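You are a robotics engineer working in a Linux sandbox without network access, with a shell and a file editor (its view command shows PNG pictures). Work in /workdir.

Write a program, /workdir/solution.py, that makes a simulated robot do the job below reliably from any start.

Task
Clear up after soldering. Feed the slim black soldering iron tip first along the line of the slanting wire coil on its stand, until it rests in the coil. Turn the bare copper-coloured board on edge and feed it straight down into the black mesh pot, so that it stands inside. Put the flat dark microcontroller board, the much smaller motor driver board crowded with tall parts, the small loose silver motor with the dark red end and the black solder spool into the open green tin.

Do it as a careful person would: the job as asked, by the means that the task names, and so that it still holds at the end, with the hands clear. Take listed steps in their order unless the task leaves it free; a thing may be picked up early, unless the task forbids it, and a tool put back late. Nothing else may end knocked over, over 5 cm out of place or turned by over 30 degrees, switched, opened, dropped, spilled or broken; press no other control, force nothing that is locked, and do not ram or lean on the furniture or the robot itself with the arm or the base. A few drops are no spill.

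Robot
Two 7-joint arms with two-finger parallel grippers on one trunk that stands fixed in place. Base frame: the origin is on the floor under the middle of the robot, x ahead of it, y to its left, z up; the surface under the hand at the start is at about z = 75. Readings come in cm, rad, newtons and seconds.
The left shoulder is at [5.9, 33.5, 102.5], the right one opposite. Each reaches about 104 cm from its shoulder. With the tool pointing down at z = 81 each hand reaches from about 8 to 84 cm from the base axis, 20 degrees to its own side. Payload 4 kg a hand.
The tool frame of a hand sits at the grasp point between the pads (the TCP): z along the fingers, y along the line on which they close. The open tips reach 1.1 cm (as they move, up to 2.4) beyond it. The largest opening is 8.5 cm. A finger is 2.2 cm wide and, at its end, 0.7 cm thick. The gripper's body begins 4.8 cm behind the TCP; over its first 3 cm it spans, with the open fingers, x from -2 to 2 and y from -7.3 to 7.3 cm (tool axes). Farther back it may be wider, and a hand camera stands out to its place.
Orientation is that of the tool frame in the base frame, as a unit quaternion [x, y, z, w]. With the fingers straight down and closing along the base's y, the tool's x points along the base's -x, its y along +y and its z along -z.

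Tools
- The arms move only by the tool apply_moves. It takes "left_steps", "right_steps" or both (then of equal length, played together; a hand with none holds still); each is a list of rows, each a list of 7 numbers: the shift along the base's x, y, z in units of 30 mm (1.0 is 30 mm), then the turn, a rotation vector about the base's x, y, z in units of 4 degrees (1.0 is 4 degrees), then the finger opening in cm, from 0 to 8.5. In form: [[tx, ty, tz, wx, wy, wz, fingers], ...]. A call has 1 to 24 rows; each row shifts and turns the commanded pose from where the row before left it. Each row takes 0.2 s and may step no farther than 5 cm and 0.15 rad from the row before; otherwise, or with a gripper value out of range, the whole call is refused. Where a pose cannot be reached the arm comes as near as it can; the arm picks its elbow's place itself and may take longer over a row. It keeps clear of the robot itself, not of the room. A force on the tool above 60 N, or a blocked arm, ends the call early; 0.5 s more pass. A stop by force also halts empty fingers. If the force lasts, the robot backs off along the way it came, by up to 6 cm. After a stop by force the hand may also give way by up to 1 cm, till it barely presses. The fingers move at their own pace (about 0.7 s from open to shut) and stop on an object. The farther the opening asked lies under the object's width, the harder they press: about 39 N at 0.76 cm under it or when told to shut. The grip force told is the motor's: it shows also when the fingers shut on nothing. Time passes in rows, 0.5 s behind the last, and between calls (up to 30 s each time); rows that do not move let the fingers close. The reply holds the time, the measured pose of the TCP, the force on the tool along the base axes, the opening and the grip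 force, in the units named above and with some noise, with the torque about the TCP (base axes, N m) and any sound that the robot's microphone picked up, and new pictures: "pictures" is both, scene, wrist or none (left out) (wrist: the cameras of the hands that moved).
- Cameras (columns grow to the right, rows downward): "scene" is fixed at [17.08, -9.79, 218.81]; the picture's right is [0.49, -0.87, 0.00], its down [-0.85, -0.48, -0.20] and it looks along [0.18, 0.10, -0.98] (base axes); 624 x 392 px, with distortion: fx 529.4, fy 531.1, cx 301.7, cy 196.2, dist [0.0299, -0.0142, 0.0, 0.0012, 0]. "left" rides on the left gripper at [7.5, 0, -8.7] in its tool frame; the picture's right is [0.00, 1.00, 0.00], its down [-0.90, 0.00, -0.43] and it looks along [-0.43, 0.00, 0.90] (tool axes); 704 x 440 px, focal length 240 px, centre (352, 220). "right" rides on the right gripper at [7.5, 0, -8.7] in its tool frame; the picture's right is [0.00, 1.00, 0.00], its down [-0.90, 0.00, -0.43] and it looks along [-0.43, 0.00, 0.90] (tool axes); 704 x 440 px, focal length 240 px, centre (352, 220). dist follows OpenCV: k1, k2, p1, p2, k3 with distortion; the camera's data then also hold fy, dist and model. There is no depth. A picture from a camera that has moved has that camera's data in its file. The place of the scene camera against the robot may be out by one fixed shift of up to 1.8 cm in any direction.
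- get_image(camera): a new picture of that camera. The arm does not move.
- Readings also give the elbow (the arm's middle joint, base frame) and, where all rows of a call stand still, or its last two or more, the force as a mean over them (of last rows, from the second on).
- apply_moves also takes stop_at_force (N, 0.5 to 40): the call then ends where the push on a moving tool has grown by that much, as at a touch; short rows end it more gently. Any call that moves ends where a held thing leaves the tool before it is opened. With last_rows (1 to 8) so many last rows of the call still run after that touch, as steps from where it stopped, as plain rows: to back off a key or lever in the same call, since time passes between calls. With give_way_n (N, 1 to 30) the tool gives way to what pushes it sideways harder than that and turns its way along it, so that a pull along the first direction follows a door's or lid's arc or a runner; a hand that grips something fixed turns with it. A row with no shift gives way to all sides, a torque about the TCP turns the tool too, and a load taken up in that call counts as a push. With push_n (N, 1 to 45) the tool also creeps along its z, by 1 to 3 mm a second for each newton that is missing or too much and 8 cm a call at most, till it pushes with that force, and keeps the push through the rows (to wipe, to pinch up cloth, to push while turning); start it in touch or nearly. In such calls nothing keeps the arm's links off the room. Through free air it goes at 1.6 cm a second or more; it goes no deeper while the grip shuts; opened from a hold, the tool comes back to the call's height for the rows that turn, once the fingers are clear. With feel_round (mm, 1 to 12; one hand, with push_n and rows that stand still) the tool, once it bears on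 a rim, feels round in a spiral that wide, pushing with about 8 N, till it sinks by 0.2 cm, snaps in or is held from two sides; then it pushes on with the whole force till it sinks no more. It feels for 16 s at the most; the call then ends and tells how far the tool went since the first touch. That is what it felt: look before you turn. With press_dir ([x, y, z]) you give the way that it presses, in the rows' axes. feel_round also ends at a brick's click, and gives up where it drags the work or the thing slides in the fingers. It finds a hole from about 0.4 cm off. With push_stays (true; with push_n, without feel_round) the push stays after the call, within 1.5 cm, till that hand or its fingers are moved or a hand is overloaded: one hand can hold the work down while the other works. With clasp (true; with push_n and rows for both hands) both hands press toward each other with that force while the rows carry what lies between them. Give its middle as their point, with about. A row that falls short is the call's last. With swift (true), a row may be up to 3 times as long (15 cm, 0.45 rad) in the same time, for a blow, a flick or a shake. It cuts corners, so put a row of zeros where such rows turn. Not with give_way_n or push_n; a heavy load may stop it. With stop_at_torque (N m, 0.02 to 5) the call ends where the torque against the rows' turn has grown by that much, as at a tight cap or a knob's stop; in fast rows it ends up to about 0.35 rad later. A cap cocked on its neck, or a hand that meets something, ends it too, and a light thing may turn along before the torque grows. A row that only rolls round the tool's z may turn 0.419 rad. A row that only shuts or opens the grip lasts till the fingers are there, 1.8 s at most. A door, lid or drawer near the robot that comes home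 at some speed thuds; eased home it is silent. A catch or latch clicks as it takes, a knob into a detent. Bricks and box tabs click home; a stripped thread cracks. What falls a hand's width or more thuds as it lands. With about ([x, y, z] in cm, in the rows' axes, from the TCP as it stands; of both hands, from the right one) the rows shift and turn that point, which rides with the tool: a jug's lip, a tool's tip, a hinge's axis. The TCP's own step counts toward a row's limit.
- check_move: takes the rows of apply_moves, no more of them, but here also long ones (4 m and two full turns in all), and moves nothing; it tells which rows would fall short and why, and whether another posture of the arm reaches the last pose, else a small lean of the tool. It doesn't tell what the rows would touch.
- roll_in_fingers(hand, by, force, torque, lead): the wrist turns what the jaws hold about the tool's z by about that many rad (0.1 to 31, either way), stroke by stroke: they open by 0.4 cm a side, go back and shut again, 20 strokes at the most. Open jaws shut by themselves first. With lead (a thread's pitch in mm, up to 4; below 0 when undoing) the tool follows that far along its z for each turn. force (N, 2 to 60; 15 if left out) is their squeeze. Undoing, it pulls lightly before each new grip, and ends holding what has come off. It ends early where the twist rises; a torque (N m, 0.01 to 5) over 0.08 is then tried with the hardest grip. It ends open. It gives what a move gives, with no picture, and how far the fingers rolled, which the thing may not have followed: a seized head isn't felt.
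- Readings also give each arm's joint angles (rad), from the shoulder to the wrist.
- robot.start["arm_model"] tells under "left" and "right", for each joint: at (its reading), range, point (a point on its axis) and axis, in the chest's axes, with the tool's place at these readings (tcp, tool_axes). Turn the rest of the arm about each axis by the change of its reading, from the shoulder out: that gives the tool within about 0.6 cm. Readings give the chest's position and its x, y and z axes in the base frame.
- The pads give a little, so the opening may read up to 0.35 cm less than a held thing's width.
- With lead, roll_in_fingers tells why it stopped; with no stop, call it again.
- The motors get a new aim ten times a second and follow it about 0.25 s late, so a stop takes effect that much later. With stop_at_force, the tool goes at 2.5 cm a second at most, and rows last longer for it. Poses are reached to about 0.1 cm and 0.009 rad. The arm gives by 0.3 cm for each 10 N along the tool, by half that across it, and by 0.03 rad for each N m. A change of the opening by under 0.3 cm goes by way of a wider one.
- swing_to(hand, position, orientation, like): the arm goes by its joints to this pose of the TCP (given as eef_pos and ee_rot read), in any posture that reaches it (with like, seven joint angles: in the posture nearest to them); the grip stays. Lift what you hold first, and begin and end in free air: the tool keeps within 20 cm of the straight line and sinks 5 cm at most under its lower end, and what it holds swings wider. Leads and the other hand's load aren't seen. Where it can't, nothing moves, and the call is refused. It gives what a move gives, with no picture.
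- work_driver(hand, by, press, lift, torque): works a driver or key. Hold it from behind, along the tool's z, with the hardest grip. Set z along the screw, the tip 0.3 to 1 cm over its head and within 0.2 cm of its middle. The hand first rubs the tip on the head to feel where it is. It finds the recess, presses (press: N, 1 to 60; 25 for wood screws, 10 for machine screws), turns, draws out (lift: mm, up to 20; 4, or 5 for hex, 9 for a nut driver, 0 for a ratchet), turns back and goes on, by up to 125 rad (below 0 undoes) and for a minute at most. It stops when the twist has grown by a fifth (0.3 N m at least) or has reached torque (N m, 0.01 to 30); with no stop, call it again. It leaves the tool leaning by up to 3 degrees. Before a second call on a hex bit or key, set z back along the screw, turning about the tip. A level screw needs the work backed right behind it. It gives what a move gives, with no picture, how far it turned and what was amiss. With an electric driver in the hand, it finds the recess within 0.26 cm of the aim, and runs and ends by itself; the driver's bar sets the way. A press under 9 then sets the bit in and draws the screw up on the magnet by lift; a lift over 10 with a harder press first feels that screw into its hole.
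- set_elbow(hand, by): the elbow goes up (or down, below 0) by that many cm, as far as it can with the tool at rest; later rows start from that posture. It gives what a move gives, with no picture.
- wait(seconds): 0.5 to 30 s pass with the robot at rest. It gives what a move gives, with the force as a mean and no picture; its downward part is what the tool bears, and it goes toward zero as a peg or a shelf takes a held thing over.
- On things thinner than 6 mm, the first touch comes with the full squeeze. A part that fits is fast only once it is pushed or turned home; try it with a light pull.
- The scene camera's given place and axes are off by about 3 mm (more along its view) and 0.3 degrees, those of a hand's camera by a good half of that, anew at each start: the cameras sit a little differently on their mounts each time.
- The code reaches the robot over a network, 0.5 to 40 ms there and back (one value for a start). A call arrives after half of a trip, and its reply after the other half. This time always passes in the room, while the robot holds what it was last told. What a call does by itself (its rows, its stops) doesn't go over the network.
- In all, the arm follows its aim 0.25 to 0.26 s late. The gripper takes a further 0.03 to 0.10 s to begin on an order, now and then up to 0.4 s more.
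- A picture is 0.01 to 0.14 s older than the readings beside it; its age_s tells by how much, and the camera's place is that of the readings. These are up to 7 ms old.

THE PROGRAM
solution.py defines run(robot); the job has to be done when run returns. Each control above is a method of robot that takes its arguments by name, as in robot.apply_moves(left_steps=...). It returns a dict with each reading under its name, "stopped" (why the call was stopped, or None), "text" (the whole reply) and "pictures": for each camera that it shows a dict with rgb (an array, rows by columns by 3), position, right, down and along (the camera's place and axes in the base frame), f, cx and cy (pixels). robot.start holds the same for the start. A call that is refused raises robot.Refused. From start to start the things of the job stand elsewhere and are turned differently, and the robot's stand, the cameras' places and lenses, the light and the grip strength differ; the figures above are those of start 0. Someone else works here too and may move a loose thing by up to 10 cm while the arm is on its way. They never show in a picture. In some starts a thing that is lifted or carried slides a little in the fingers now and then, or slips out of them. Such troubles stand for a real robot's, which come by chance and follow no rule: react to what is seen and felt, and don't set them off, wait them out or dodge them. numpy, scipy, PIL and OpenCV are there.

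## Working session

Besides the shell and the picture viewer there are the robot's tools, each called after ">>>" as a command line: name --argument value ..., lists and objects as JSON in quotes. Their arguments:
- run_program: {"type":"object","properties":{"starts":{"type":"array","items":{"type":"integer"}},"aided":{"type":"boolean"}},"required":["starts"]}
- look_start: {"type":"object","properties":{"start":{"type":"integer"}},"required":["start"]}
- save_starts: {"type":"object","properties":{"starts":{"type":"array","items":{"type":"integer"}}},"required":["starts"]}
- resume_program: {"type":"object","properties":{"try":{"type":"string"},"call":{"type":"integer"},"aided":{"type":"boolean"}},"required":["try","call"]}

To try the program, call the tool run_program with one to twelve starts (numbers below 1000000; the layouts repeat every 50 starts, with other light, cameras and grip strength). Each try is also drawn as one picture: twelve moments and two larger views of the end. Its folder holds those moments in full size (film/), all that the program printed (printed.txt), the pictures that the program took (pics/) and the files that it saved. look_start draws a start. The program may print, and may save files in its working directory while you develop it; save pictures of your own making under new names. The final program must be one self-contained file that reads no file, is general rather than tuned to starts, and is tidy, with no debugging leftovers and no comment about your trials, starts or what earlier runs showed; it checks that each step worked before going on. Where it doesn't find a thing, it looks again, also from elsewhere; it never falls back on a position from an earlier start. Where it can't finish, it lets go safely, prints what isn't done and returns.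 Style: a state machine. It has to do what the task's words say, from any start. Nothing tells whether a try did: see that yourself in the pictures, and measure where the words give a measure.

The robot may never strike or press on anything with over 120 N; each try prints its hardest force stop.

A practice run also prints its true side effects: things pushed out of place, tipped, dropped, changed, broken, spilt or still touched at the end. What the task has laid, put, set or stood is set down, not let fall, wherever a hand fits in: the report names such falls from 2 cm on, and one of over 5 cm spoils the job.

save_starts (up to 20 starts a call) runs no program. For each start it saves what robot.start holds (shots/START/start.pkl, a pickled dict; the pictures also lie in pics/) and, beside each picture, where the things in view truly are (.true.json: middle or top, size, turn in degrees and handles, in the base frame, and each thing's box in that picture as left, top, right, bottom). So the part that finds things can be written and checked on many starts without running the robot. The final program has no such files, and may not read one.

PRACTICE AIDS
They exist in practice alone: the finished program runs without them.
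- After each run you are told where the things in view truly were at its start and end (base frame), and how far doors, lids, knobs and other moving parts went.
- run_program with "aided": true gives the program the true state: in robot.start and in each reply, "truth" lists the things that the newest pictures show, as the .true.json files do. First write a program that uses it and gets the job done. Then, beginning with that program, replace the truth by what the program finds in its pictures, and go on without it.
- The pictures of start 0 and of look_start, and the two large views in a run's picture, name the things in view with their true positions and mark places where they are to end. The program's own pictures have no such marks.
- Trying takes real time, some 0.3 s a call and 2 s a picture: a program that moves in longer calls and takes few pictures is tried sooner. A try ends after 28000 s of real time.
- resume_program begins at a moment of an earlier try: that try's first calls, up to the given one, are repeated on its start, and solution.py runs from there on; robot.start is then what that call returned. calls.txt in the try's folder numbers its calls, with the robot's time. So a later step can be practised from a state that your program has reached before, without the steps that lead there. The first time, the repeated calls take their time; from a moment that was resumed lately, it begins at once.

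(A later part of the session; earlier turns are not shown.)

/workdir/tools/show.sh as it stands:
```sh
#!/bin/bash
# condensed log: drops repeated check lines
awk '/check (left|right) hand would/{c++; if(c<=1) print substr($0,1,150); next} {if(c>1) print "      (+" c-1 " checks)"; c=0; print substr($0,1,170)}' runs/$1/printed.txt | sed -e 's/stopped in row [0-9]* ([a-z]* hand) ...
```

```bash
cd /workdir; tools/show.sh 026_start1 | head -190
```

```text
[0] survey survey/None t=0.0 cpu=0
   survey tin#0 0.88 seen 1.00 [64.78 14.25 75.  ] 86 err [-0.12  0.15] 0.1
   survey pot#2 0.64 seen 1.00 [ 56.38 -50.9   75.  ] -1 err [-0.12  0.3 ] -0.1
   survey stand#3 0.75 seen 1.00 [67.   -7.83 75.  ] -90 err [-0.    0.17] -0.0
   survey board#1 0.94 seen 1.00 [ 55.53 -17.45  75.  ] 149 err [-0.07  0.15] -0.1
   survey iron#4 0.51 seen 1.00 [48.62 -8.68 75.  ] -0 err [-0.18  0.12] -0.0
   survey motor#7 0.68 seen 1.00 [54.78 34.97 75.  ] -61 err [-0.02 -0.13] -1.4
   survey spool#8 0.83 seen 1.00 [48.22 28.85 75.  ] 3 err [ 0.02 -0.05] 0.3
   survey controller#5 0.39 seen 1.00 [47.98 20.68 75.  ] 171 err [ 0.08 -0.02] 0.4
   survey driver#6 0.46 seen 1.00 [63.23  1.49 75.  ] 173 err [ 0.03 -0.01] 0.1
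   clutter 2236 spots 197
   mount right [0.13 0.01 0.07] [ 0.18  0.08 -0.3 ]
   mount left [-0.16 -0.02 -0.03] [-0.2   0.15  0.09]
[98] take_iron iron/iron t=128.9 cpu=129
   [107] spot r2.5 v3 stand#3 0.87 seen 0.99 [66.99 -7.96 75.  ] -89 err [-0.01  0.04] 0.6
   [110] spot r2.5 v1 iron#4 0.73 seen 0.97 [48.67 -8.77 75.  ] 0 err [-0.13  0.03] 0.1
   [113] spot r2.5 v1 iron#4 0.72 seen 0.97 [48.65 -8.72 75.  ] 0 err [-0.15  0.08] 0.3
   [118] fingers left -0.10 w1.17 g40.1 F[0.5, 0.6, -0.2] p[47.44 -8.7  77.72] z[ 0.17  0.   -0.98] az0
   [119] HELD iron off [0.11 0.01 0.03] 0.0 w 1.17 z 78.0
[119] aim_iron iron/iron t=179.1 cpu=135
   [124] shift coil [-0.09  0.22] 0.72
[124] feed_iron iron/iron t=188.8 cpu=136
   TRUTH iron stand [67.0, -7.9, 78.2] -> [66.9, -7.3, 78.2] -90.0 0
   [126] 196.9 left STOP p[66.96, -10.33, 85.46] F[0.2, 0.1, 1.5] w1.17
   [128] 203.5 left STOP p[66.92, -8.11, 83.48] F[-0.4, -0.2, 0.2] w1.17
   [129] shift coil [-0.07  0.9 ] 0.53
[129] leave_iron iron/iron t=203.5 cpu=136
   [130] fingers left 2.37 w2.43 g0.1 F[-0.1, 0.0, -0.3] p[66.87 -8.18 83.41] z[ 0.   -0.68 -0.73] az90
   [135] spot r12 v1 stand#3 0.81 seen 0.97 [66.85 -7.14 75.  ] -90 err [-0.05  0.06] -0.0
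   [135] shift handle [ 0.05 -0.07] 0.86
[135] take_board board/board t=213.5 cpu=137
   [139] spot r2.5 v1 board#1 0.99 seen 0.97 [ 55.56 -17.63  75.  ] 149 err [-0.04 -0.03] -0.1
   [142] spot r2.5 v1 board#1 0.99 seen 0.97 [ 55.64 -17.67  75.  ] 149 err [ 0.04 -0.07] -0.2
   [145] 229.6 left STOP p[55.4, -17.97, 77.21] F[-0.3, -0.3, 0.9] w5.72
   [146] fingers left 3.70 w5.0 g39.8 F[-0.3, 0.4, 2.9] p[ 55.43 -17.96  77.37] z[-0.18 -0.29 -0.94] az-121
   [147] HELD board off [-0.03  0.03  0.03] 0.0 w 5.0 z 77.9
[147] hand_over board/board t=232.6 cpu=138
   [152] in_grip 0.94 moved [ 0.04  0.   -0.1 ] 0.3
   [156] fingers right 0.00 w0.17 g32.6 F[1.2, -0.2, -0.1] p[ 56.02 -21.28  84.51] z[-0.    0.76 -0.65] az0
   [157] HELD board off [-0.07  0.06 -0.03] 0.7 w 0.17 z 81.7
   [157] fingers left 6.50 w6.48 g0.1 F[-0.2, 0.7, -0.4] p[ 56.01 -16.62  83.5 ] z[ 0.   -0.87 -0.5 ] az-90
[158] feed_board board/board t=252.1 cpu=142
   [164] spot r2.5 v1 pot#2 0.62 seen 0.80 [ 56.56 -51.24  75.  ] 0 err [ 0.06 -0.04] 0.2
   [169] 275.5 right stopped in row 21 (right hand): the force on the tool change p[56.54, -51.69, 83.22] F[0.3, -0.6, -0.4] w0.17
   [170] fingers right 0.81 w0.82 g0.0 F[-0.2, 1.8, -0.3] p[ 56.54 -51.69  83.22] z[-0.   -0.08 -1.  ] az-0
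   TRUTH copper perfboard [56.5, -51.9, 78.7] -> [56.5, -52.8, 78.7] 180.0 82
[173] check_board board/board t=282.7 cpu=143
   [182] spot r2.5 v3 pot#2 0.61 seen 0.99 [ 56.42 -51.07  75.  ] -1 err [-0.08  0.13] 0.1
   [182] lean 14.935798786353434
[182] take_part driver/driver t=291.5 cpu=145
   [187] spot r2.5 v1 driver#6 0.72 seen 0.97 [63.38  1.43 75.  ] 170 err [ 0.18 -0.07] -2.8
   TRUTH motor driver board [63.2, 1.5, 76.4] -> [59.6, 1.3, 76.4] 168.0 0
   [190] spot r2.5 v1 driver#6 0.76 seen 0.94 [60.    1.32 75.  ] 168 err [0.6  0.02] 0.3
   TRUTH motor driver board [59.4, 1.3, 76.4] -> [56.8, 1.2, 76.4] 167.0 0
   [193] spot r2.5 v1 driver#6 0.71 seen 0.96 [57.06  1.15 75.  ] 164 err [ 0.26 -0.05] -3.2
   [196] spot r2.5 v1 driver#6 0.74 seen 0.97 [57.02  1.16 75.  ] 166 err [ 0.22 -0.04] -1.4
   [199] spot r2.5 v1 driver#6 0.72 seen 0.96 [56.8   1.35 75.  ] 168 err [-0.    0.15] 0.5
   [205] fingers left 1.10 w2.07 g34.0 F[1.0, 0.6, 1.1] p[56.72  1.04 78.05] z[ 0.04  0.17 -0.98] az-12
   [206] HELD driver off [ 0.07 -0.11 -0.08] 2.0 w 2.07 z 81.4
[206] place_part driver/driver t=324.0 cpu=154
   [209] in_place tin True
   [211] 334.1 left STOP p[62.43, 15.8, 78.47] F[0.4, -0.2, 0.8] w2.07
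   [212] fingers left 2.67 w2.64 g0.0 F[-0.5, -0.4, 0.4] p[62.43 15.8  78.46] z[-0.12  0.13 -0.98] az41
[213] check_part driver/driver t=337.9 cpu=154
   [216] spot r2.5 v1 tin#0 0.97 seen 0.92 [64.92 14.26 75.  ] 86 err [0.02 0.16] 0.1
   [216] spot r3.5 v1 driver#6 0.54 seen 0.97 [62.13 16.19 75.4 ] -146 err [-0.07  0.09] -5.2
[216] take_part motor/motor t=338.9 cpu=159
   [219] spot r2.5 v1 motor#7 0.46 seen 0.97 [54.68 35.04 75.  ] -59 err [-0.12 -0.06] 0.9
   [222] spot r2.5 v1 motor#7 0.50 seen 0.96 [54.79 35.11 75.  ] -59 err [-0.01  0.01] 1.0
   [229] fingers left 1.10 w2.37 g39.3 F[-0.5, -0.8, 0.1] p[55.09 34.87 78.01] z[-0.09  0.15 -0.98] az31
   [230] HELD motor off [-0.06  0.03  0.01] 1.9 w 2.37 z 81.3
[230] place_part motor/motor t=362.0 cpu=162
   [233] in_place tin True
   [236] 374.1 left STOP p[66.74, 18.22, 78.39] F[-0.1, 0.3, -0.1] w2.34
   TRUTH small brushed motor [66.6, 18.5, 76.6] -> [66.6, 18.9, 76.5] -94.0 22
   [237] fingers left 2.94 w2.97 g0.1 F[-0.2, 0.2, -0.2] p[66.74 18.22 78.39] z[ 0.02  0.17 -0.98] az-4
[238] check_part motor/motor t=378.1 cpu=165
   [241] spot r2.5 v1 tin#0 0.96 seen 0.97 [64.94 14.25 75.  ] 86 err [0.04 0.15] -0.0
   [241] spot r3.5 v1 motor#7 0.35 seen 0.97 [66.62 18.79 75.4 ] -93 err [ 0.02 -0.11] 1.2
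   [241] covered True
[241] take_part spool/spool t=379.5 cpu=169
   [244] spot r2.5 v1 spool#8 0.76 seen 0.88 [48.21 28.96 75.  ] 2 err [0.01 0.06] -0.3
   [247] spot r2.5 v1 spool#8 0.28 seen 0.68 [49.36 30.46 75.  ] 4 err [1.16 1.56] -0.4
   [247] spot r14 v1 spool#8 0.27 seen 0.88 [50.58 31.2  75.  ] 2 err [2.38 2.3 ] 0.1
   [261] spot r3 v2 spool#8 0.89 seen 0.99 [48.19 28.91 75.  ] 3 err [-0.01  0.01] -0.1
   [264] spot r2.5 v1 spool#8 0.72 seen 0.88 [48.23 28.97 75.  ] 5 err [0.03 0.07] 0.2
   [267] spot r2.5 v1 spool#8 0.25 seen 0.71 [49.67 30.76 75.  ] 2 err [1.47 1.86] 0.1
   [267] spot r14 v1 spool#8 0.28 seen 0.87 [50.73 31.09 75.  ] 8 err [2.53 2.19] 0.3
   [281] spot r3 v2 spool#8 0.90 seen 0.99 [48.2 28.9 75. ] 4 err [-0.  0.] -0.4
   [284] spot r2.5 v1 spool#8 0.77 seen 0.88 [48.21 28.97 75.  ] 5 err [0.01 0.07] -0.5
   [287] spot r2.5 v1 spool#8 0.27 seen 0.68 [49.41 30.42 75.  ] 6 err [1.21 1.52] -0.0
   [287] spot r14 v1 spool#8 0.28 seen 0.88 [50.65 31.16 75.  ] 6 err [2.45 2.26] 0.1
   [301] spot r3 v2 spool#8 0.90 seen 0.99 [48.21 28.9  75.  ] -2 err [0.01 0.  ] 0.2
   [304] spot r2.5 v1 spool#8 0.80 seen 0.87 [48.21 28.97 75.  ] 4 err [0.01 0.07] 0.1
   [307] spot r2.5 v1 spool#8 0.26 seen 0.75 [49.03 31.22 75.  ] 2 err [0.83 2.32] 0.4
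   [307] spot r14 v1 spool#8 0.25 seen 0.88 [50.43 31.45 75.  ] 4 err [2.23 2.55] 0.1
   [322] spot r3 v2 spool#8 0.90 seen 0.99 [48.2  28.89 75.  ] 5 err [ 0.   -0.01] -0.4
   [325] spot r2.5 v1 spool#8 0.77 seen 0.88 [48.2  28.94 75.  ] 6 err [-0.    0.04] 0.1
   [328] spot r2.5 v1 spool#8 0.24 seen 0.72 [49.37 30.87 75.  ] 7 err [1.17 1.97] 0.1
   [328] spot r14 v1 spool#8 0.28 seen 0.88 [50.66 31.2  75.  ] -0 err [2.46 2.3 ] -0.5
   [342] spot r3 v2 spool#8 0.90 seen 0.99 [48.21 28.91 75.  ] 9 err [0.01 0.01] -0.5
spool: the spool does not stay put
[342] recover spool/spool t=504.3 cpu=188
[343] take_part spool/spool t=506.3 cpu=190
   [346] spot r2.5 v1 spool#8 0.79 seen 0.87 [48.22 29.   75.  ] 3 err [0.02 0.1 ] 0.3
   [349] spot r2.5 v1 None
   [349] spot r14 v1 spool#8 0.26 seen 0.89 [50.58 31.27 75.  ] -0 err [2.38 2.37] -0.2
   [364] spot r3 v2 spool#8 0.90 seen 0.99 [48.19 28.92 75.  ] 4 err [-0.01  0.02] 0.3
   [367] spot r2.5 v1 spool#8 0.77 seen 0.88 [48.2  28.95 75.  ] 8 err [0.   0.05] 0.2
   [370] spot r2.5 v1 spool#8 0.27 seen 0.68 [49.41 30.41 75.  ] 8 err [1.21 1.51] 0.4
   [370] spot r14 v1 spool#8 0.28 seen 0.88 [50.59 31.17 75.  ] 2 err [2.39 2.27] 0.2
   [384] spot r3 v2 spool#8 0.90 seen 0.99 [48.2  28.91 75.  ] 6 err [-0.    0.01] 0.3
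   [387] spot r2.5 v1 spool#8 0.75 seen 0.88 [48.23 28.96 75.  ] 2 err [0.03 0.06] 0.1
   [390] spot r2.5 v1 spool#8 0.28 seen 0.66 [49.43 30.46 75.  ] 8 err [1.23 1.56] 0.5
   [390] spot r14 v1 spool#8 0.27 seen 0.88 [50.57 31.24 75.  ] 5 err [2.37 2.34] -0.1
   [404] spot r3 v2 spool#8 0.90 seen 0.99 [48.21 28.92 75.  ] 4 err [0.01 0.02] 0.2
   [407] spot r2.5 v1 spool#8 0.77 seen 0.88 [48.23 28.98 75.  ] 5 err [0.03 0.08] -0.3
   [410] spot r2.5 v1 spool#8 0.29 seen 0.66 [49.38 30.39 75.  ] 3 err [1.18 1.49] -0.1
   [410] spot r14 v1 spool#8 0.28 seen 0.88 [50.58 31.18 75.  ] 3 err [2.38 2.28] -0.5
   [424] spot r3 v2 spool#8 0.90 seen 0.99 [48.21 28.89 75.  ] 2 err [ 0.01 -0.01] 0.1
   [427] spot r2.5 v1 spool#8 0.81 seen 0.88 [48.21 28.98 75.  ] 4 err [0.01 0.08] 0.0
   [430] spot r2.5 v1 spool#8 0.31 seen 0.71 [48.89 31.26 75.  ] -2 err [0.69 2.36] 0.4
   [430] spot r14 v1 spool#8 0.33 seen 0.71 [48.9  31.27 75.  ] 3 err [0.7  2.37] 0.1
   [445] spot r3 v2 spool#8 0.90 seen 0.99 [48.2  28.91 75.  ] -6 err [0.   0.01] 0.3
spool: the spool does not stay put
[445] recover spool/spool t=624.0 cpu=204
[446] take_part spool/spool t=625.9 cpu=206
   [449] spot r2.5 v1 spool#8 0.78 seen 0.87 [48.21 28.96 75.  ] 8 err [0.01 0.06] -0.3
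   [452] spot r2.5 v1 spool#8 0.25 seen 0.77 [49.13 31.13 75.  ] -1 err [0.93 2.23] 0.4
   [452] spot r14 v1 spool#8 0.26 seen 0.88 [50.45 31.29 75.  ] 3 err [2.25 2.39] -0.1
   [467] spot r3 v2 spool#8 0.90 seen 0.99 [48.19 28.92 75.  ] 9 err [-0.01  0.02] -0.4
   [470] spot r2.5 v1 spool#8 0.78 seen 0.88 [48.2  28.98 75.  ] 8 err [0.   0.08] 0.4
   [473] spot r2.5 v1 None
   [473] spot r14 v1 spool#8 0.26 seen 0.89 [50.48 31.31 75.  ] 3 err [2.28 2.41] 0.1
   [488] spot r3 v2 spool#8 0.90 seen 0.99 [48.21 28.89 75.  ] -2 err [ 0.01 -0.01] 0.1
   [491] spot r2.5 v1 spool#8 0.81 seen 0.88 [48.23 28.98 75.  ] 2 err [0.03 0.08] -0.4
   [494] spot r2.5 v1 spool#8 0.27 seen 0.80 [48.86 31.53 75.  ] 4 err [0.66 2.63] -0.4
   [494] spot r14 v1 spool#8 0.30 seen 0.76 [49.02 31.23 75.  ] 4 err [0.82 2.33] -0.0
   [509] spot r3 v2 spool#8 0.90 seen 0.99 [48.21 28.9  75.  ] 2 err [0.01 0.  ] 0.5
   [512] spot r2.5 v1 spool#8 0.74 seen 0.87 [48.24 28.97 75.  ] 1 err [0.04 0.07] -0.0
   [515] spot r2.5 v1 spool#8 0.28 seen 0.68 [49.48 30.35 75.  ] 8 err [1.28 1.45] -0.1
   [515] spot r14 v1 spool#8 0.28 seen 0.89 [50.75 31.08 75.  ] 3 err [2.55 2.18] -0.4
   [529] spot r3 v2 spool#8 0.90 seen 0.99 [48.21 28.89 75.  ] 9 err [ 0.01 -0.01] -0.2
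   [532] spot r2.5 v1 spool#8 0.78 seen 0.88 [48.22 29.   75.  ] 3 err [0.02 0.1 ] 0.3
   [535] spot r2.5 v1 spool#8 0.25 seen 0.76 [49.13 31.16 75.  ] -1 err [0.93 2.26] -0.3
   [535] spot r14 v1 spool#8 0.27 seen 0.88 [50.43 31.29 75.  ] 1 err [2.23 2.39] -0.1
   [550] spot r3 v2 spool#8 0.90 seen 0.99 [48.2  28.92 75.  ] 3 err [-0.    0.02] 0.2
spool: the spool does not stay put
[550] recover spool/spool t=744.6 cpu=221
[551] take_part spool/spool t=746.7 cpu=223
   [554] spot r2.5 v1 spool#8 0.72 seen 0.87 [48.22 28.98 75.  ] 5 err [0.02 0.08] -0.0
   [557] spot r2.5 v1 spool#8 0.29 seen 0.63 [49.43 30.42 75.  ] 6 err [1.23 1.52] 0.3
   [557] spot r14 v1 spool#8 0.28 seen 0.87 [50.66 31.15 75.  ] 0 err [2.46 2.25] 0.2
   [571] spot r3 v2 spool#8 0.89 seen 0.99 [48.21 28.9  75.  ] 7 err [ 0.01 -0.  ] 0.1
   [574] spot r2.5 v1 spool#8 0.76 seen 0.88 [48.22 28.96 75.  ] 8 err [0.02 0.06] -0.3
   [577] spot r2.5 v1 spool#8 0.27 seen 0.67 [49.43 30.45 75.  ] 8 err [1.23 1.55] 0.4
   [577] spot r14 v1 spool#8 0.27 seen 0.88 [50.53 31.23 75.  ] 5 err [2.33 2.33] -0.4
   [591] spot r3 v2 spool#8 0.90 seen 0.99 [48.21 28.89 75.  ] 3 err [ 0.01 -0.01] -0.4
   [594] spot r2.5 v1 spool#8 0.76 seen 0.88 [48.23 28.97 75.  ] 8 err [0.03 0.07] -0.0
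   [597] spot r2.5 v1 spool#8 0.26 seen 0.73 [49.65 30.86 75.  ] 4 err [1.45 1.96] -0.5
   [597] spot r14 v1 spool#8 0.28 seen 0.87 [50.69 31.14 75.  ] 4 err [2.49 2.24] -0.3
   [611] spot r3 v2 spool#8 0.90 seen 0.99 [48.21 28.9  75.  ] 5 err [0.01 0.  ] 0.5
   [614] spot r2.5 v1 spool#8 0.76 seen 0.88 [48.2  28.93 75.  ] 6 err [-0.    0.03] 0.2
   [617] spot r2.5 v1 spool#8 0.29 seen 0.67 [49.39 30.42 75.  ] 4 err [1.19 1.52] 0.4
   [617] spot r14 v1 spool#8 0.27 seen 0.88 [50.65 31.15 75.  ] 6 err [2.45 2.25] -0.2
   [631] spot r3 v2 spool#8 0.91 seen 0.99 [48.21 28.92 75.  ] 4 err [0.01 0.02] 0.3
   [634] spot r2.5 v1 spool#8 0.75 seen 0.88 [48.23 28.98 75.  ] 5 err [0.03 0.08] -0.4
   [637] spot r2.5 v1 spool#8 0.28 seen 0.66 [49.43 30.43 75.  ] 6 err [1.23 1.53] -0.3
   [637] spot r14 v1 spool#8 0.28 seen 0.88 [50.59 31.18 75.  ] -0 err [2.39 2.28] -0.1
   [651] spot r3 v2 spool#8 0.90 seen 0.99 [48.2  28.92 75.  ] 4 err [0.   0.02] 0.1
spool: the spool does not stay put
[651] recover spool/spool t=859.1 cpu=236
[652] take_part spool/spool t=861.1 cpu=238
   [655] spot r2.5 v1 spool#8 0.76 seen 0.88 [48.22 28.94 75.  ] 8 err [0.02 0.04] -0.2
   [658] spot r2.5 v1 spool#8 0.28 seen 0.68 [49.42 30.35 75.  ] 5 err [1.22 1.45] -0.2
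   [658] spot r14 v1 spool#8 0.28 seen 0.89 [50.67 31.09 75.  ] 1 err [2.47 2.19] -0.1
   [672] spot r3 v2 spool#8 0.91 seen 0.99 [48.2  28.92 75.  ] -0 err [0.   0.02] -0.0
   [675] spot r2.5 v1 spool#8 0.80 seen 0.88 [48.21 28.96 75.  ] 5 err [0.01 0.06] -0.1
   [678] spot r2.5 v1 spool#8 0.28 seen 0.75 [48.91 31.24 75.  ] 4 err [0.71 2.34] -0.1
   [678] spot r14 v1 spool#8 0.32 seen 0.75 [48.95 31.25 75.  ] 6 err [0.75 2.35] -0.3
   [693] spot r3 v2 spool#8 0.91 seen 0.99 [48.2  28.89 75.  ] 5 err [ 0.   -0.01] -0.4
   [696] spot r2.5 v1 spool#8 0.75 seen 0.88 [48.25 28.99 75.  ] 2 err [0.05 0.09] -0.0
   [699] spot r2.5 v1 spool#8 0.28 seen 0.65 [49.42 30.39 75.  ] 8 err [1.22 1.49] -0.1
   [699] spot r14 v1 spool#8 0.29 seen 0.88 [50.64 31.13 75.  ] 1 err [2.44 2.23] -0.0
   [713] spot r3 v2 spool#8 0.91 seen 0.99 [48.2  28.91 75.  ] 4 err [0.   0.01] 0.4
   [716] spot r2.5 v1 spool#8 0.76 seen 0.88 [48.22 28.96 75.  ] 5 err [0.02 0.06] -0.4
   [719] spot r2.5 v1 spool#8 0.25 seen 0.73 [49.58 30.84 75.  ] 4 err [1.38 1.94] 0.3
   [719] spot r14 v1 spool#8 0.28 seen 0.87 [50.57 31.15 75.  ] -0 err [2.37 2.25] -0.3
   [733] spot r3 v2 spool#8 0.91 seen 0.99 [48.21 28.9  75.  ] 2 err [0.01 0.  ] 0.1
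   [736] spot r2.5 v1 spool#8 0.81 seen 0.88 [48.18 28.97 75.  ] 1 err [-0.02  0.07] 0.3
```

```bash
cd /workdir; for d in runs/026_*; do echo $d; ls -l --time-style=full-iso $d | awk '{print $7,$9}' | head -14 | tr '\n' ';' ; echo; done; cat tools/dat.py; tools/show.sh 026_start1 | grep -v "spot r" | sed -n 60,140p
```

```text
runs/026_start1
 ;00:00:00.000000000 calls.txt;20:20:43.155090550 clutter.pkl;21:01:53.643027087 film;00:00:00.000000000 film.png;20:29:29.343027087 log00.pkl;20:36:01.003027087 log01.pkl;20:42:31.199027087 log02.pkl;20:48:26.007027087 log03.pkl;20:54:40.491027087 log04.pkl;21:00:34.219027087 log05.pkl;21:00:06.538104767 pics;21:00:34.221081091 printed.txt;21:00:34.221081091 snaps.pkl;
runs/026_start3
 ;00:00:00.000000000 calls.txt;20:20:41.299027087 clutter.pkl;21:09:46.063027087 film;00:00:00.000000000 film.png;20:30:32.015027087 log00.pkl;20:42:11.263027087 log01.pkl;20:49:19.859027087 log02.pkl;20:57:09.799027087 log03.pkl;21:04:04.963027087 log04.pkl;21:08:05.283027087 log05.pkl;21:07:59.166556839 pics;21:08:05.287216319 printed.txt;21:08:05.287216319 snaps.pkl;
runs/026_start4
 ;00:00:00.000000000 calls.txt;20:20:41.639848651 clutter.pkl;20:33:29.871027087 film;00:00:00.000000000 film.png;20:30:22.139027087 log00.pkl;20:33:02.399027087 log01.pkl;20:32:56.867997201 pics;20:33:02.401872052 printed.txt;20:33:02.401872052 snaps.pkl;20:15:39.537436667 solution.py;
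runs/026_start5
 ;00:00:00.000000000 calls.txt;20:20:43.245061850 clutter.pkl;21:43:47.563027087 film;00:00:00.000000000 film.png;20:30:09.635027087 log00.pkl;20:42:33.187027087 log01.pkl;20:54:23.327027087 log02.pkl;21:05:48.551027087 log03.pkl;21:20:37.731027087 log04.pkl;21:35:52.567027087 log05.pkl;21:41:15.599027087 log06.pkl;21:41:05.259316162 pics;21:41:15.601522407 printed.txt;
import pickle,cv2,numpy as np,glob
from tools.mont import mont,save
def log(run):
    L=[]
    for f in sorted(glob.glob(f'/workdir/runs/{run}/log*.pkl')): L+=pickle.load(open(f,'rb'))
    for s in L: s['pic']['rgb']=cv2.imdecode(s['pic'].pop('png'),1)
    return L
def tag(im,t):
    im=im.copy(); cv2.putText(im,t,(4,14),0,0.45,(255,255,0)); return im
[238] check_part motor/motor t=378.1 cpu=165
   [241] covered True
[241] take_part spool/spool t=379.5 cpu=169
spool: the spool does not stay put
[342] recover spool/spool t=504.3 cpu=188
[343] take_part spool/spool t=506.3 cpu=190
spool: the spool does not stay put
[445] recover spool/spool t=624.0 cpu=204
[446] take_part spool/spool t=625.9 cpu=206
spool: the spool does not stay put
[550] recover spool/spool t=744.6 cpu=221
[551] take_part spool/spool t=746.7 cpu=223
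spool: the spool does not stay put
[651] recover spool/spool t=859.1 cpu=236
[652] take_part spool/spool t=861.1 cpu=238
spool: the spool does not stay put
[754] recover spool/spool t=977.7 cpu=253
[755] take_part spool/spool t=979.8 cpu=254
spool: the spool does not stay put
[859] recover spool/spool t=1098.4 cpu=267
[860] take_part spool/spool t=1100.5 cpu=269
spool: the spool does not stay put
[962] recover spool/spool t=1218.2 cpu=284
[963] take_part spool/spool t=1220.4 cpu=287
spool: the spool does not stay put
[1065] recover spool/spool t=1341.7 cpu=304
[1066] take_part spool/spool t=1343.8 cpu=306
spool: the spool does not stay put
[1168] recover spool/spool t=1464.5 cpu=323
[1169] move_aside controller/controller t=1466.5 cpu=324
controller: no clear way for the right hand
[1194] recover controller/controller t=1504.9 cpu=328
controller: no grasp has room
[1194] recover controller/controller t=1504.9 cpu=328
controller: no grasp has room
[1194] recover controller/controller t=1504.9 cpu=328
controller: no grasp has room
[1194] recover controller/controller t=1504.9 cpu=329
controller: no grasp has room
[1194] recover controller/controller t=1504.9 cpu=329
controller: no grasp has room
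[1194] recover controller/controller t=1504.9 cpu=329
controller: no grasp has room
[1194] recover controller/controller t=1504.9 cpu=330
controller: no grasp has room
[1194] recover controller/controller t=1504.9 cpu=330
controller: no grasp has room
[1194] recover controller/controller t=1504.9 cpu=331
[1194] review controller/controller t=1504.9 cpu=331
   [1197] covered True
   [1198] check left hand would fall short: row 1 (row 1: joint 1 at its end (1 is at the shoulder); short by 16.1 cm and 0.209 rad; another posture o
      (+65 checks)
controller: no clear way for the left hand
[1263] recover controller/controller t=1511.3 cpu=334
[1264] review controller/controller t=1517.2 cpu=334
   [1267] covered True
   [1268] check left hand would fall short: row 1 (row 1: joint 1 at its end (1 is at the shoulder); short by 16.1 cm and 0.209 rad; another posture o
      (+65 checks)
controller: no clear way for the left hand
[1333] recover controller/controller t=1518.5 cpu=338
[1334] review controller/controller t=1524.4 cpu=338
   [1337] covered True
   [1337] covered True
   [1338] check left hand would fall short: row 1 (row 1: joint 1 at its end (1 is at the shoulder); short by 16.2 cm and 0.209 rad; another posture o
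      (+65 checks)
controller: no clear way for the left hand
[1403] recover controller/controller t=1525.4 cpu=341
[1404] review controller/controller t=1530.8 cpu=341
   [1407] covered True
   [1408] check left hand would fall short: row 1 (row 1: joint 1 at its end (1 is at the shoulder); short by 16.1 cm and 0.209 rad; another posture o
      (+65 checks)
controller: no clear way for the left hand
[1473] finish controller/controller t=1532.0 cpu=345
Not done: controller, spool
END copper perfboard [56.5, -53.0, 78.6] -179.0 78
END cordless soldering iron [66.9, -9.0, 81.1] 17.0 38
setbacks {'controller': 13, 'spool': 9} done 4 
```

```bash
cd /workdir; tools/show.sh 026_start3 | cut -c1-140 | head -170
```

```text
[0] survey survey/None t=0.0 cpu=0
   survey tin#0 0.83 seen 1.00 [50.25 26.81 75.  ] 159 err [-0.15  0.01] 0.5
   survey pot#2 0.63 seen 1.00 [ 57.26 -51.77  75.  ] 2 err [-0.14  0.03] -0.3
   survey stand#3 0.67 seen 1.00 [62.   -2.85 75.  ] -90 err [-0.    0.15] 0.0
   survey board#1 0.93 seen 1.00 [ 60.69 -15.39  75.  ] 151 err [-0.01  0.11] 0.5
   survey iron#4 0.42 seen 1.00 [43.73 -3.69 75.  ] 0 err [-0.07  0.11] 0.3
   survey motor#7 0.52 seen 0.99 [44.7  53.52 75.  ] 101 err [0.2  0.12] -3.1
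   survey spool#8 0.72 seen 1.00 [42.42 46.34 75.  ] 1 err [0.02 0.04] -0.1
   survey controller#5 0.42 seen 1.00 [50.97 10.95 75.  ] -136 err [0.07 0.15] 0.2
   survey driver#6 0.57 seen 1.00 [69.24 20.69 75.  ] -79 err [0.14 0.19] -1.6
   clutter 3938 spots 267
   mount right [0.1  0.08 0.16] [ 0.27 -0.4   0.72]
   mount left [ 0.01 -0.01 -0.09] [-0.08  0.14  0.18]
   [104] spot r3 v2 iron#4 0.70 seen 0.98 [43.74 -3.78 75.  ] 0 err [-0.06  0.02] 0.0
[104] take_iron iron/iron t=165.2 cpu=133
   [113] spot r2.5 v3 stand#3 0.78 seen 0.99 [62.   -2.98 75.  ] -90 err [0.   0.02] 0.0
   [116] spot r2.5 v1 iron#4 0.75 seen 0.97 [43.73 -3.8  75.  ] 0 err [-0.07  0.  ] 0.4
   [119] spot r2.5 v1 iron#4 0.71 seen 0.96 [43.7  -3.79 75.  ] 0 err [-0.1   0.01] 0.2
   [125] fingers left -0.10 w1.15 g19.8 F[-0.3, -0.7, 1.1] p[42.4  -3.88 77.7 ] z[ 0.17  0.   -0.99] az0
   [126] HELD iron off [ 0.12 -0.04  0.11] 0.0 w 1.15 z 77.9
[126] aim_iron iron/iron t=203.8 cpu=138
   [131] shift coil [-0.01  0.21] 0.63
[131] feed_iron iron/iron t=215.0 cpu=139
   TRUTH iron stand [62.0, -3.0, 78.2] -> [62.0, -2.3, 78.2] -90.0 0
   [133] 223.1 left STOP p[62.04, -5.39, 85.48] F[0.6, 0.3, 0.4] w1.15
   [135] 229.8 left STOP p[62.02, -3.16, 83.52] F[0.4, 0.3, 1.1] w1.15
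   [136] shift coil [-0.78 -0.25] 0.5
iron: the iron does not go into the coil
[138] recover iron/iron t=237.3 cpu=139
   [144] 251.2 left STOP p[48.89, -8.61, 77.7] F[0.3, 0.8, 0.6] w1.15
   [145] fingers left 1.75 w1.79 g0.0 F[-0.2, -0.7, 0.0] p[48.9  -8.62 77.7 ] z[ 0.14  0.08 -0.99] az30
[146] take_iron iron/iron t=255.1 cpu=139
   [155] spot r2.5 v3 stand#3 0.79 seen 0.99 [61.93 -2.26 75.  ] -91 err [0.03 0.04] 0.2
   [158] spot r2.5 v1 iron#4 0.72 seen 0.97 [50.11 -8.08 75.  ] 31 err [ 0.01 -0.18] 0.7
   [161] spot r2.5 v1 iron#4 0.60 seen 0.96 [50.17 -8.24 75.  ] 33 err [ 0.07 -0.34] 2.5
   [170] fingers left -0.10 w1.14 g20.3 F[0.9, -0.6, 0.9] p[49.07 -8.87 77.72] z[ 0.15  0.1  -0.98] az33
   [171] HELD iron off [ 0.12 -0.    0.14] 0.1 w 1.14 z 78.0
[171] aim_iron iron/iron t=286.8 cpu=144
   [176] shift coil [0.04 0.19] 0.65
[176] feed_iron iron/iron t=295.4 cpu=145
   TRUTH iron stand [62.0, -2.2, 78.2] -> [62.0, -1.6, 78.2] -91.0 0
   [178] 303.4 left STOP p[61.96, -4.65, 85.52] F[0.2, 0.8, 0.5] w1.14
   [180] 310.1 left STOP p[61.92, -2.5, 83.52] F[-0.2, -0.3, 1.4] w1.14
   [181] shift coil [-0.73 -0.26] 0.51
iron: the iron does not go into the coil
[183] recover iron/iron t=317.7 cpu=145
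   [188] 330.5 left STOP p[48.96, -8.66, 77.76] F[-0.1, -0.5, -0.9] w1.14
   [189] fingers left 1.74 w1.74 g0.1 F[-0.2, 0.0, -0.8] p[48.96 -8.66 77.77] z[ 0.15  0.09 -0.98] az30
[190] take_iron iron/iron t=334.4 cpu=145
   [199] spot r2.5 v3 stand#3 0.78 seen 0.99 [61.91 -1.62 75.  ] -91 err [0.01 0.08] 0.7
   [202] spot r2.5 v1 iron#4 0.69 seen 0.97 [50.09 -8.   75.  ] 30 err [-0.11 -0.  ] -0.2
   TRUTH cordless soldering iron [50.2, -8.0, 75.6] -> [51.0, -11.2, 75.6] -76.0 90
   TRUTH cordless soldering iron [51.0, -11.2, 75.6] -> [51.2, -11.9, 75.6] -81.0 90
   [205] spot r2.5 v1 iron#4 0.63 seen 0.88 [ 50.71 -10.27  75.  ] 19 err [-0.49  1.63] 9.9
   TRUTH cordless soldering iron [51.2, -11.9, 75.6] -> [51.4, -14.1, 75.6] -101.0 90
   [208] spot r2.5 v1 iron#4 0.27 seen 0.96 [ 50.71 -13.11  75.  ] -179 err [-0.69  0.99] -168.1
   [208] spot r14 v1 iron#4 0.60 seen 0.96 [ 51.29 -14.04  75.  ] -11 err [-0.11  0.06] -0.4
   [211] spot r2.5 v1 iron#4 0.66 seen 0.97 [ 51.28 -14.07  75.  ] -10 err [-0.12  0.03] 0.6
   [214] spot r2.5 v1 iron#4 0.70 seen 0.96 [ 51.28 -14.07  75.  ] -11 err [-0.12  0.03] 0.2
   [219] fingers left -0.10 w1.17 g19.8 F[0.0, -0.7, 0.2] p[ 50.05 -13.86  77.67] z[ 0.17 -0.03 -0.98] az-11
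   [220] HELD iron off [ 0.11 -0.01  0.08] 0.0 w 1.17 z 78.0
[220] aim_iron iron/iron t=375.5 cpu=159
   [225] shift coil [-0.01  0.2 ] 0.62
[225] feed_iron iron/iron t=386.3 cpu=159
   TRUTH iron stand [61.9, -1.6, 78.2] -> [61.8, -1.0, 78.2] -91.0 0
   [227] 394.3 left STOP p[61.79, -4.05, 85.41] F[0.0, -0.5, 0.2] w1.17
   [229] 401.0 left STOP p[61.87, -1.81, 83.41] F[-0.2, 0.5, 0.7] w1.17
   [230] shift coil [-0.77 -0.62] 0.52
iron: the iron does not go into the coil
[232] recover iron/iron t=408.9 cpu=159
   [237] 421.6 left STOP p[48.91, -8.66, 77.68] F[-0.5, -0.3, 0.8] w1.17
   [238] fingers left 1.77 w1.76 g0.1 F[-1.2, 0.3, 0.4] p[48.91 -8.66 77.67] z[ 0.15  0.09 -0.98] az30
[239] take_iron iron/iron t=425.5 cpu=160
   [248] spot r2.5 v3 stand#3 0.79 seen 0.99 [61.86 -0.98 75.  ] -90 err [-0.04  0.02] 1.0
   [251] spot r2.5 v1 iron#4 0.73 seen 0.97 [50.05 -8.13 75.  ] 31 err [ 0.05 -0.13] 0.9
   [254] spot r2.5 v1 iron#4 0.65 seen 0.96 [49.88 -7.85 75.  ] 28 err [-0.12  0.15] -2.2
   [261] fingers left -0.10 w1.15 g19.6 F[1.3, -0.3, 2.4] p[48.89 -8.47 77.71] z[ 0.16  0.09 -0.98] az28
   [262] HELD iron off [ 0.26 -0.05  0.13] 0.2 w 1.15 z 77.9
[262] aim_iron iron/iron t=455.3 cpu=164
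   [267] shift coil [-0.01  0.39] 0.62
[267] feed_iron iron/iron t=464.4 cpu=165
   TRUTH iron stand [61.9, -1.0, 78.2] -> [61.8, -0.2, 78.2] -91.0 0
   [269] 472.3 left STOP p[61.81, -3.32, 85.48] F[0.3, 0.0, 0.3] w1.15
   [271] 478.9 left STOP p[61.87, -1.08, 83.55] F[-0.2, -1.3, 0.3] w1.15
   [272] shift coil [-0.63 -0.36] 0.43
[272] leave_iron iron/iron t=478.9 cpu=165
   [273] fingers left 2.35 w2.37 g0.0 F[0.8, 1.0, 0.1] p[61.86 -1.08 83.55] z[-0.01 -0.67 -0.74] az90
   [278] spot r12 v1 stand#3 0.75 seen 0.97 [61.71 -0.09 75.  ] -92 err [-0.19  0.11] -1.7
   [278] shift handle [0.44 0.16] 0.88
[278] move_aside board/board t=489.5 cpu=166
   [281] spot r2.5 v1 board#1 0.98 seen 0.97 [ 60.71 -15.52  75.  ] 152 err [ 0.01 -0.02] 0.7
   [284] spot r2.5 v1 board#1 0.99 seen 0.97 [ 60.7  -15.54  75.  ] 152 err [-0.   -0.04] 0.6
   [289] 502.7 left STOP p[61.14, -15.72, 76.81] F[-0.8, 0.3, 0.4] w7.31
   [290] fingers left 5.30 w6.55 g19.7 F[-1.1, -0.2, 2.5] p[ 61.14 -15.8   77.04] z[ 0.3  -0.16 -0.94] az-28
   [291] HELD board off [ 0.01 -0.01 -0.02] -0.1 w 6.55 z 81.1
   [296] 515.5 left STOP p[56.46, -14.13, 77.05] F[0.3, -0.8, -0.7] w6.55
   [297] fingers left 7.15 w7.16 g0.1 F[0.7, 0.2, 0.3] p[ 56.46 -14.13  77.05] z[ 0.34  0.   -0.94] az0
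   [301] spot r2.5 v1 board#1 0.99 seen 0.97 [ 56.01 -14.09  75.  ] 0 err [0.01 0.01] 0.0
[301] take_board board/board t=521.0 cpu=167
   [304] spot r2.5 v1 board#1 0.99 seen 0.97 [ 55.95 -14.11  75.  ] 0 err [-0.05 -0.01] 0.0
   [307] spot r2.5 v1 board#1 0.99 seen 0.97 [ 55.95 -14.13  75.  ] 0 err [-0.05 -0.03] 0.0
   [310] 533.5 left STOP p[55.87, -14.54, 77.22] F[1.3, -0.3, 0.7] w5.74
   [311] fingers left 3.70 w4.94 g20.3 F[-0.9, 0.4, 2.7] p[ 55.84 -14.57  77.37] z[ 0.   -0.35 -0.94] az-90
   [312] HELD board off [ 0.05  0.   -0.02] -0.1 w 4.94 z 77.8
[312] hand_over board/board t=536.4 cpu=168
   [317] in_grip 0.94 moved [ 0.53  0.   -0.97] 15.7
   [318] HELD board off [-0.54  0.02  0.91] 16.2 w 4.94 z 82.4
   [325] fingers right 0.00 w0.4 g16.4 F[0.9, -1.4, 0.3] p[ 49.96 -19.58  84.22] z[ 0.    0.91 -0.42] az0
   [326] HELD board off [ 0.06  0.19 -0.08] 0.5 w 0.16 z 82.6
   [326] fingers left 6.44 w6.45 g0.1 F[-0.4, -0.7, -0.3] p[ 50.03 -14.73  83.88] z[ 0.   -0.86 -0.5 ] az-90
[327] feed_board board/board t=557.3 cpu=170
   [333] spot r2.5 v1 pot#2 0.58 seen 0.82 [ 57.44 -51.63  75.  ] 0 err [0.04 0.17] 0.3
   [338] 580.9 right stopped in row 21 (right hand): the force on the tool change p[57.41, -52.03, 83.12] F[0.6, 0.4, -0.4] w0.16
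   [339] fingers right 0.80 w0.79 g0.1 F[-0.2, 0.1, 0.5] p[ 57.42 -52.02  83.12] z[-0.   -0.08 -1.  ] az0
   TRUTH copper perfboard [57.5, -52.2, 78.7] -> [57.5, -53.1, 78.7] 0.0 81
   TRUTH copper perfboard [57.5, -53.1, 78.7] -> [57.4, -53.4, 78.6] 1.0 74
[342] check_board board/board t=588.2 cpu=171
   [351] spot r2.5 v3 pot#2 0.58 seen 0.99 [ 57.37 -51.67  75.  ] 3 err [-0.03  0.13] -0.4
   [351] lean 18.759963312034614
[351] take_part controller/controller t=597.0 cpu=172
   [356] spot r2.5 v1 controller#5 0.61 seen 0.97 [50.79 10.83 75.  ] -136 err [-0.11  0.03] 0.4
   [359] spot r2.5 v1 controller#5 0.57 seen 0.96 [50.84 10.71 75.  ] -135 err [-0.06 -0.09] 0.7
   [366] fingers left 4.30 w5.6 g20.3 F[0.3, -0.7, 2.9] p[51.05 10.52 77.2 ] z[ 0. -0. -1.] az-45
   [367] HELD controller off [ 0.02 -0.07 -0.02] 2.0 w 5.6 z 81.3
[367] place_part controller/controller t=618.5 cpu=174
   [370] in_place tin True
   [372] 626.6 left STOP p[54.36, 25.02, 77.63] F[-0.3, 0.1, -0.1] w5.6
   [373] fingers left 6.20 w6.16 g0.0 F[-0.2, -0.1, 0.6] p[54.37 25.02 77.63] z[ 0. -0. -1.] az-21
[374] check_part controller/controller t=630.7 cpu=174
   [377] spot r2.5 v1 tin#0 0.89 seen 0.97 [50.21 26.68 75.  ] 159 err [-0.19 -0.12] 0.6
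   [377] spot r3.5 v1 controller#5 0.48 seen 0.97 [54.16 25.25 75.4 ] -111 err [0.06 0.05] 1.2
[377] take_part driver/driver t=632.7 cpu=175
   [380] spot r2.5 v1 driver#6 0.81 seen 0.97 [69.13 20.58 75.  ] -80 err [0.03 0.08] -2.9
   [383] spot r2.5 v1 driver#6 0.76 seen 0.96 [69.14 20.52 75.  ] -81 err [0.04 0.02] -3.6
   [392] fingers left 1.10 w2.06 g17.0 F[-0.1, -0.3, 1.5] p[69.17 20.45 77.76] z[-0. -0. -1.] az-81
   [393] HELD driver off [ 0.02  0.13 -0.05] 3.0 w 2.06 z 81.2
[393] place_part driver/driver t=654.2 cpu=177
   [396] in_place tin True
   [398] 663.0 left STOP p[46.56, 24.85, 78.16] F[-1.3, 0.5, 0.1] w2.06
   [399] fingers left 2.66 w2.62 g0.0 F[0.2, 0.0, 0.0] p[46.56 24.85 78.16] z[ 0.  0. -1.] az-112
[400] check_part driver/driver t=666.9 cpu=178
   [403] spot r2.5 v1 tin#0 0.90 seen 0.93 [50.6  26.95 75.  ] 159 err [0.2  0.15] 0.6
   [403] spot r3.5 v1 driver#6 0.45 seen 0.97 [46.53 25.06 75.4 ] -113 err [0.03 0.06] -0.2
   [403] covered True
[403] take_part spool/spool t=668.5 cpu=183
   [408] spot r2.5 v1 None
   [408] spot r14 v1 spool#8 0.31 seen 0.87 [43.04 54.09 75.  ] 2 err [0.64 7.79] -0.1
   [423] spot r3 v2 spool#8 0.89 seen 0.99 [42.46 46.28 75.  ] -1 err [ 0.06 -0.02] 0.3
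   [426] spot r2.5 v1 None
   [426] spot r14 v1 spool#8 0.33 seen 0.89 [43.06 54.2  75.  ] 10 err [0.66 7.9 ] -0.3
   [441] spot r3 v2 spool#8 0.88 seen 0.99 [42.44 46.3  75.  ] 3 err [0.04 0.  ] 0.4
   [444] spot r2.5 v1 None
   [444] spot r14 v1 spool#8 0.29 seen 0.86 [43.09 54.09 75.  ] -3 err [0.69 7.79] -0.1
   [459] spot r3 v2 spool#8 0.88 seen 0.99 [42.46 46.27 75.  ] 5 err [ 0.06 -0.03] -0.3
   [462] spot r2.5 v1 None
   [462] spot r14 v1 spool#8 0.40 seen 0.91 [43.52 54.3  75.  ] -10 err [1.12 8.  ] -0.4
   [477] spot r3 v2 spool#8 0.90 seen 0.99 [42.43 46.29 75.  ] 3 err [ 0.03 -0.01] -0.4
   [480] spot r2.5 v1 None
   [480] spot r14 v1 spool#8 0.32 seen 0.87 [43.04 54.07 75.  ] 9 err [0.64 7.77] 0.4
   [495] spot r3 v2 spool#8 0.88 seen 0.99 [42.47 46.27 75.  ] 4 err [ 0.07 -0.03] 0.4
spool: the spool does not stay put
[495] recover spool/spool t=811.1 cpu=197
[496] take_part spool/spool t=813.2 cpu=200
   [499] spot r2.5 v1 None
   [499] spot r14 v1 spool#8 0.41 seen 0.91 [43.52 54.26 75.  ] -17 err [1.12 7.96] -0.0
   [514] spot r3 v2 spool#8 0.89 seen 0.99 [42.46 46.28 75.  ] 6 err [ 0.06 -0.02] -0.0
   [517] spot r2.5 v1 None
   [517] spot r14 v1 spool#8 0.40 seen 0.91 [43.51 54.25 75.  ] 5 err [1.11 7.95] 0.4
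   [532] spot r3 v2 spool#8 0.90 seen 0.99 [42.49 46.28 75.  ] 6 err [ 0.09 -0.02] 0.1
   [535] spot r2.5 v1 None
```

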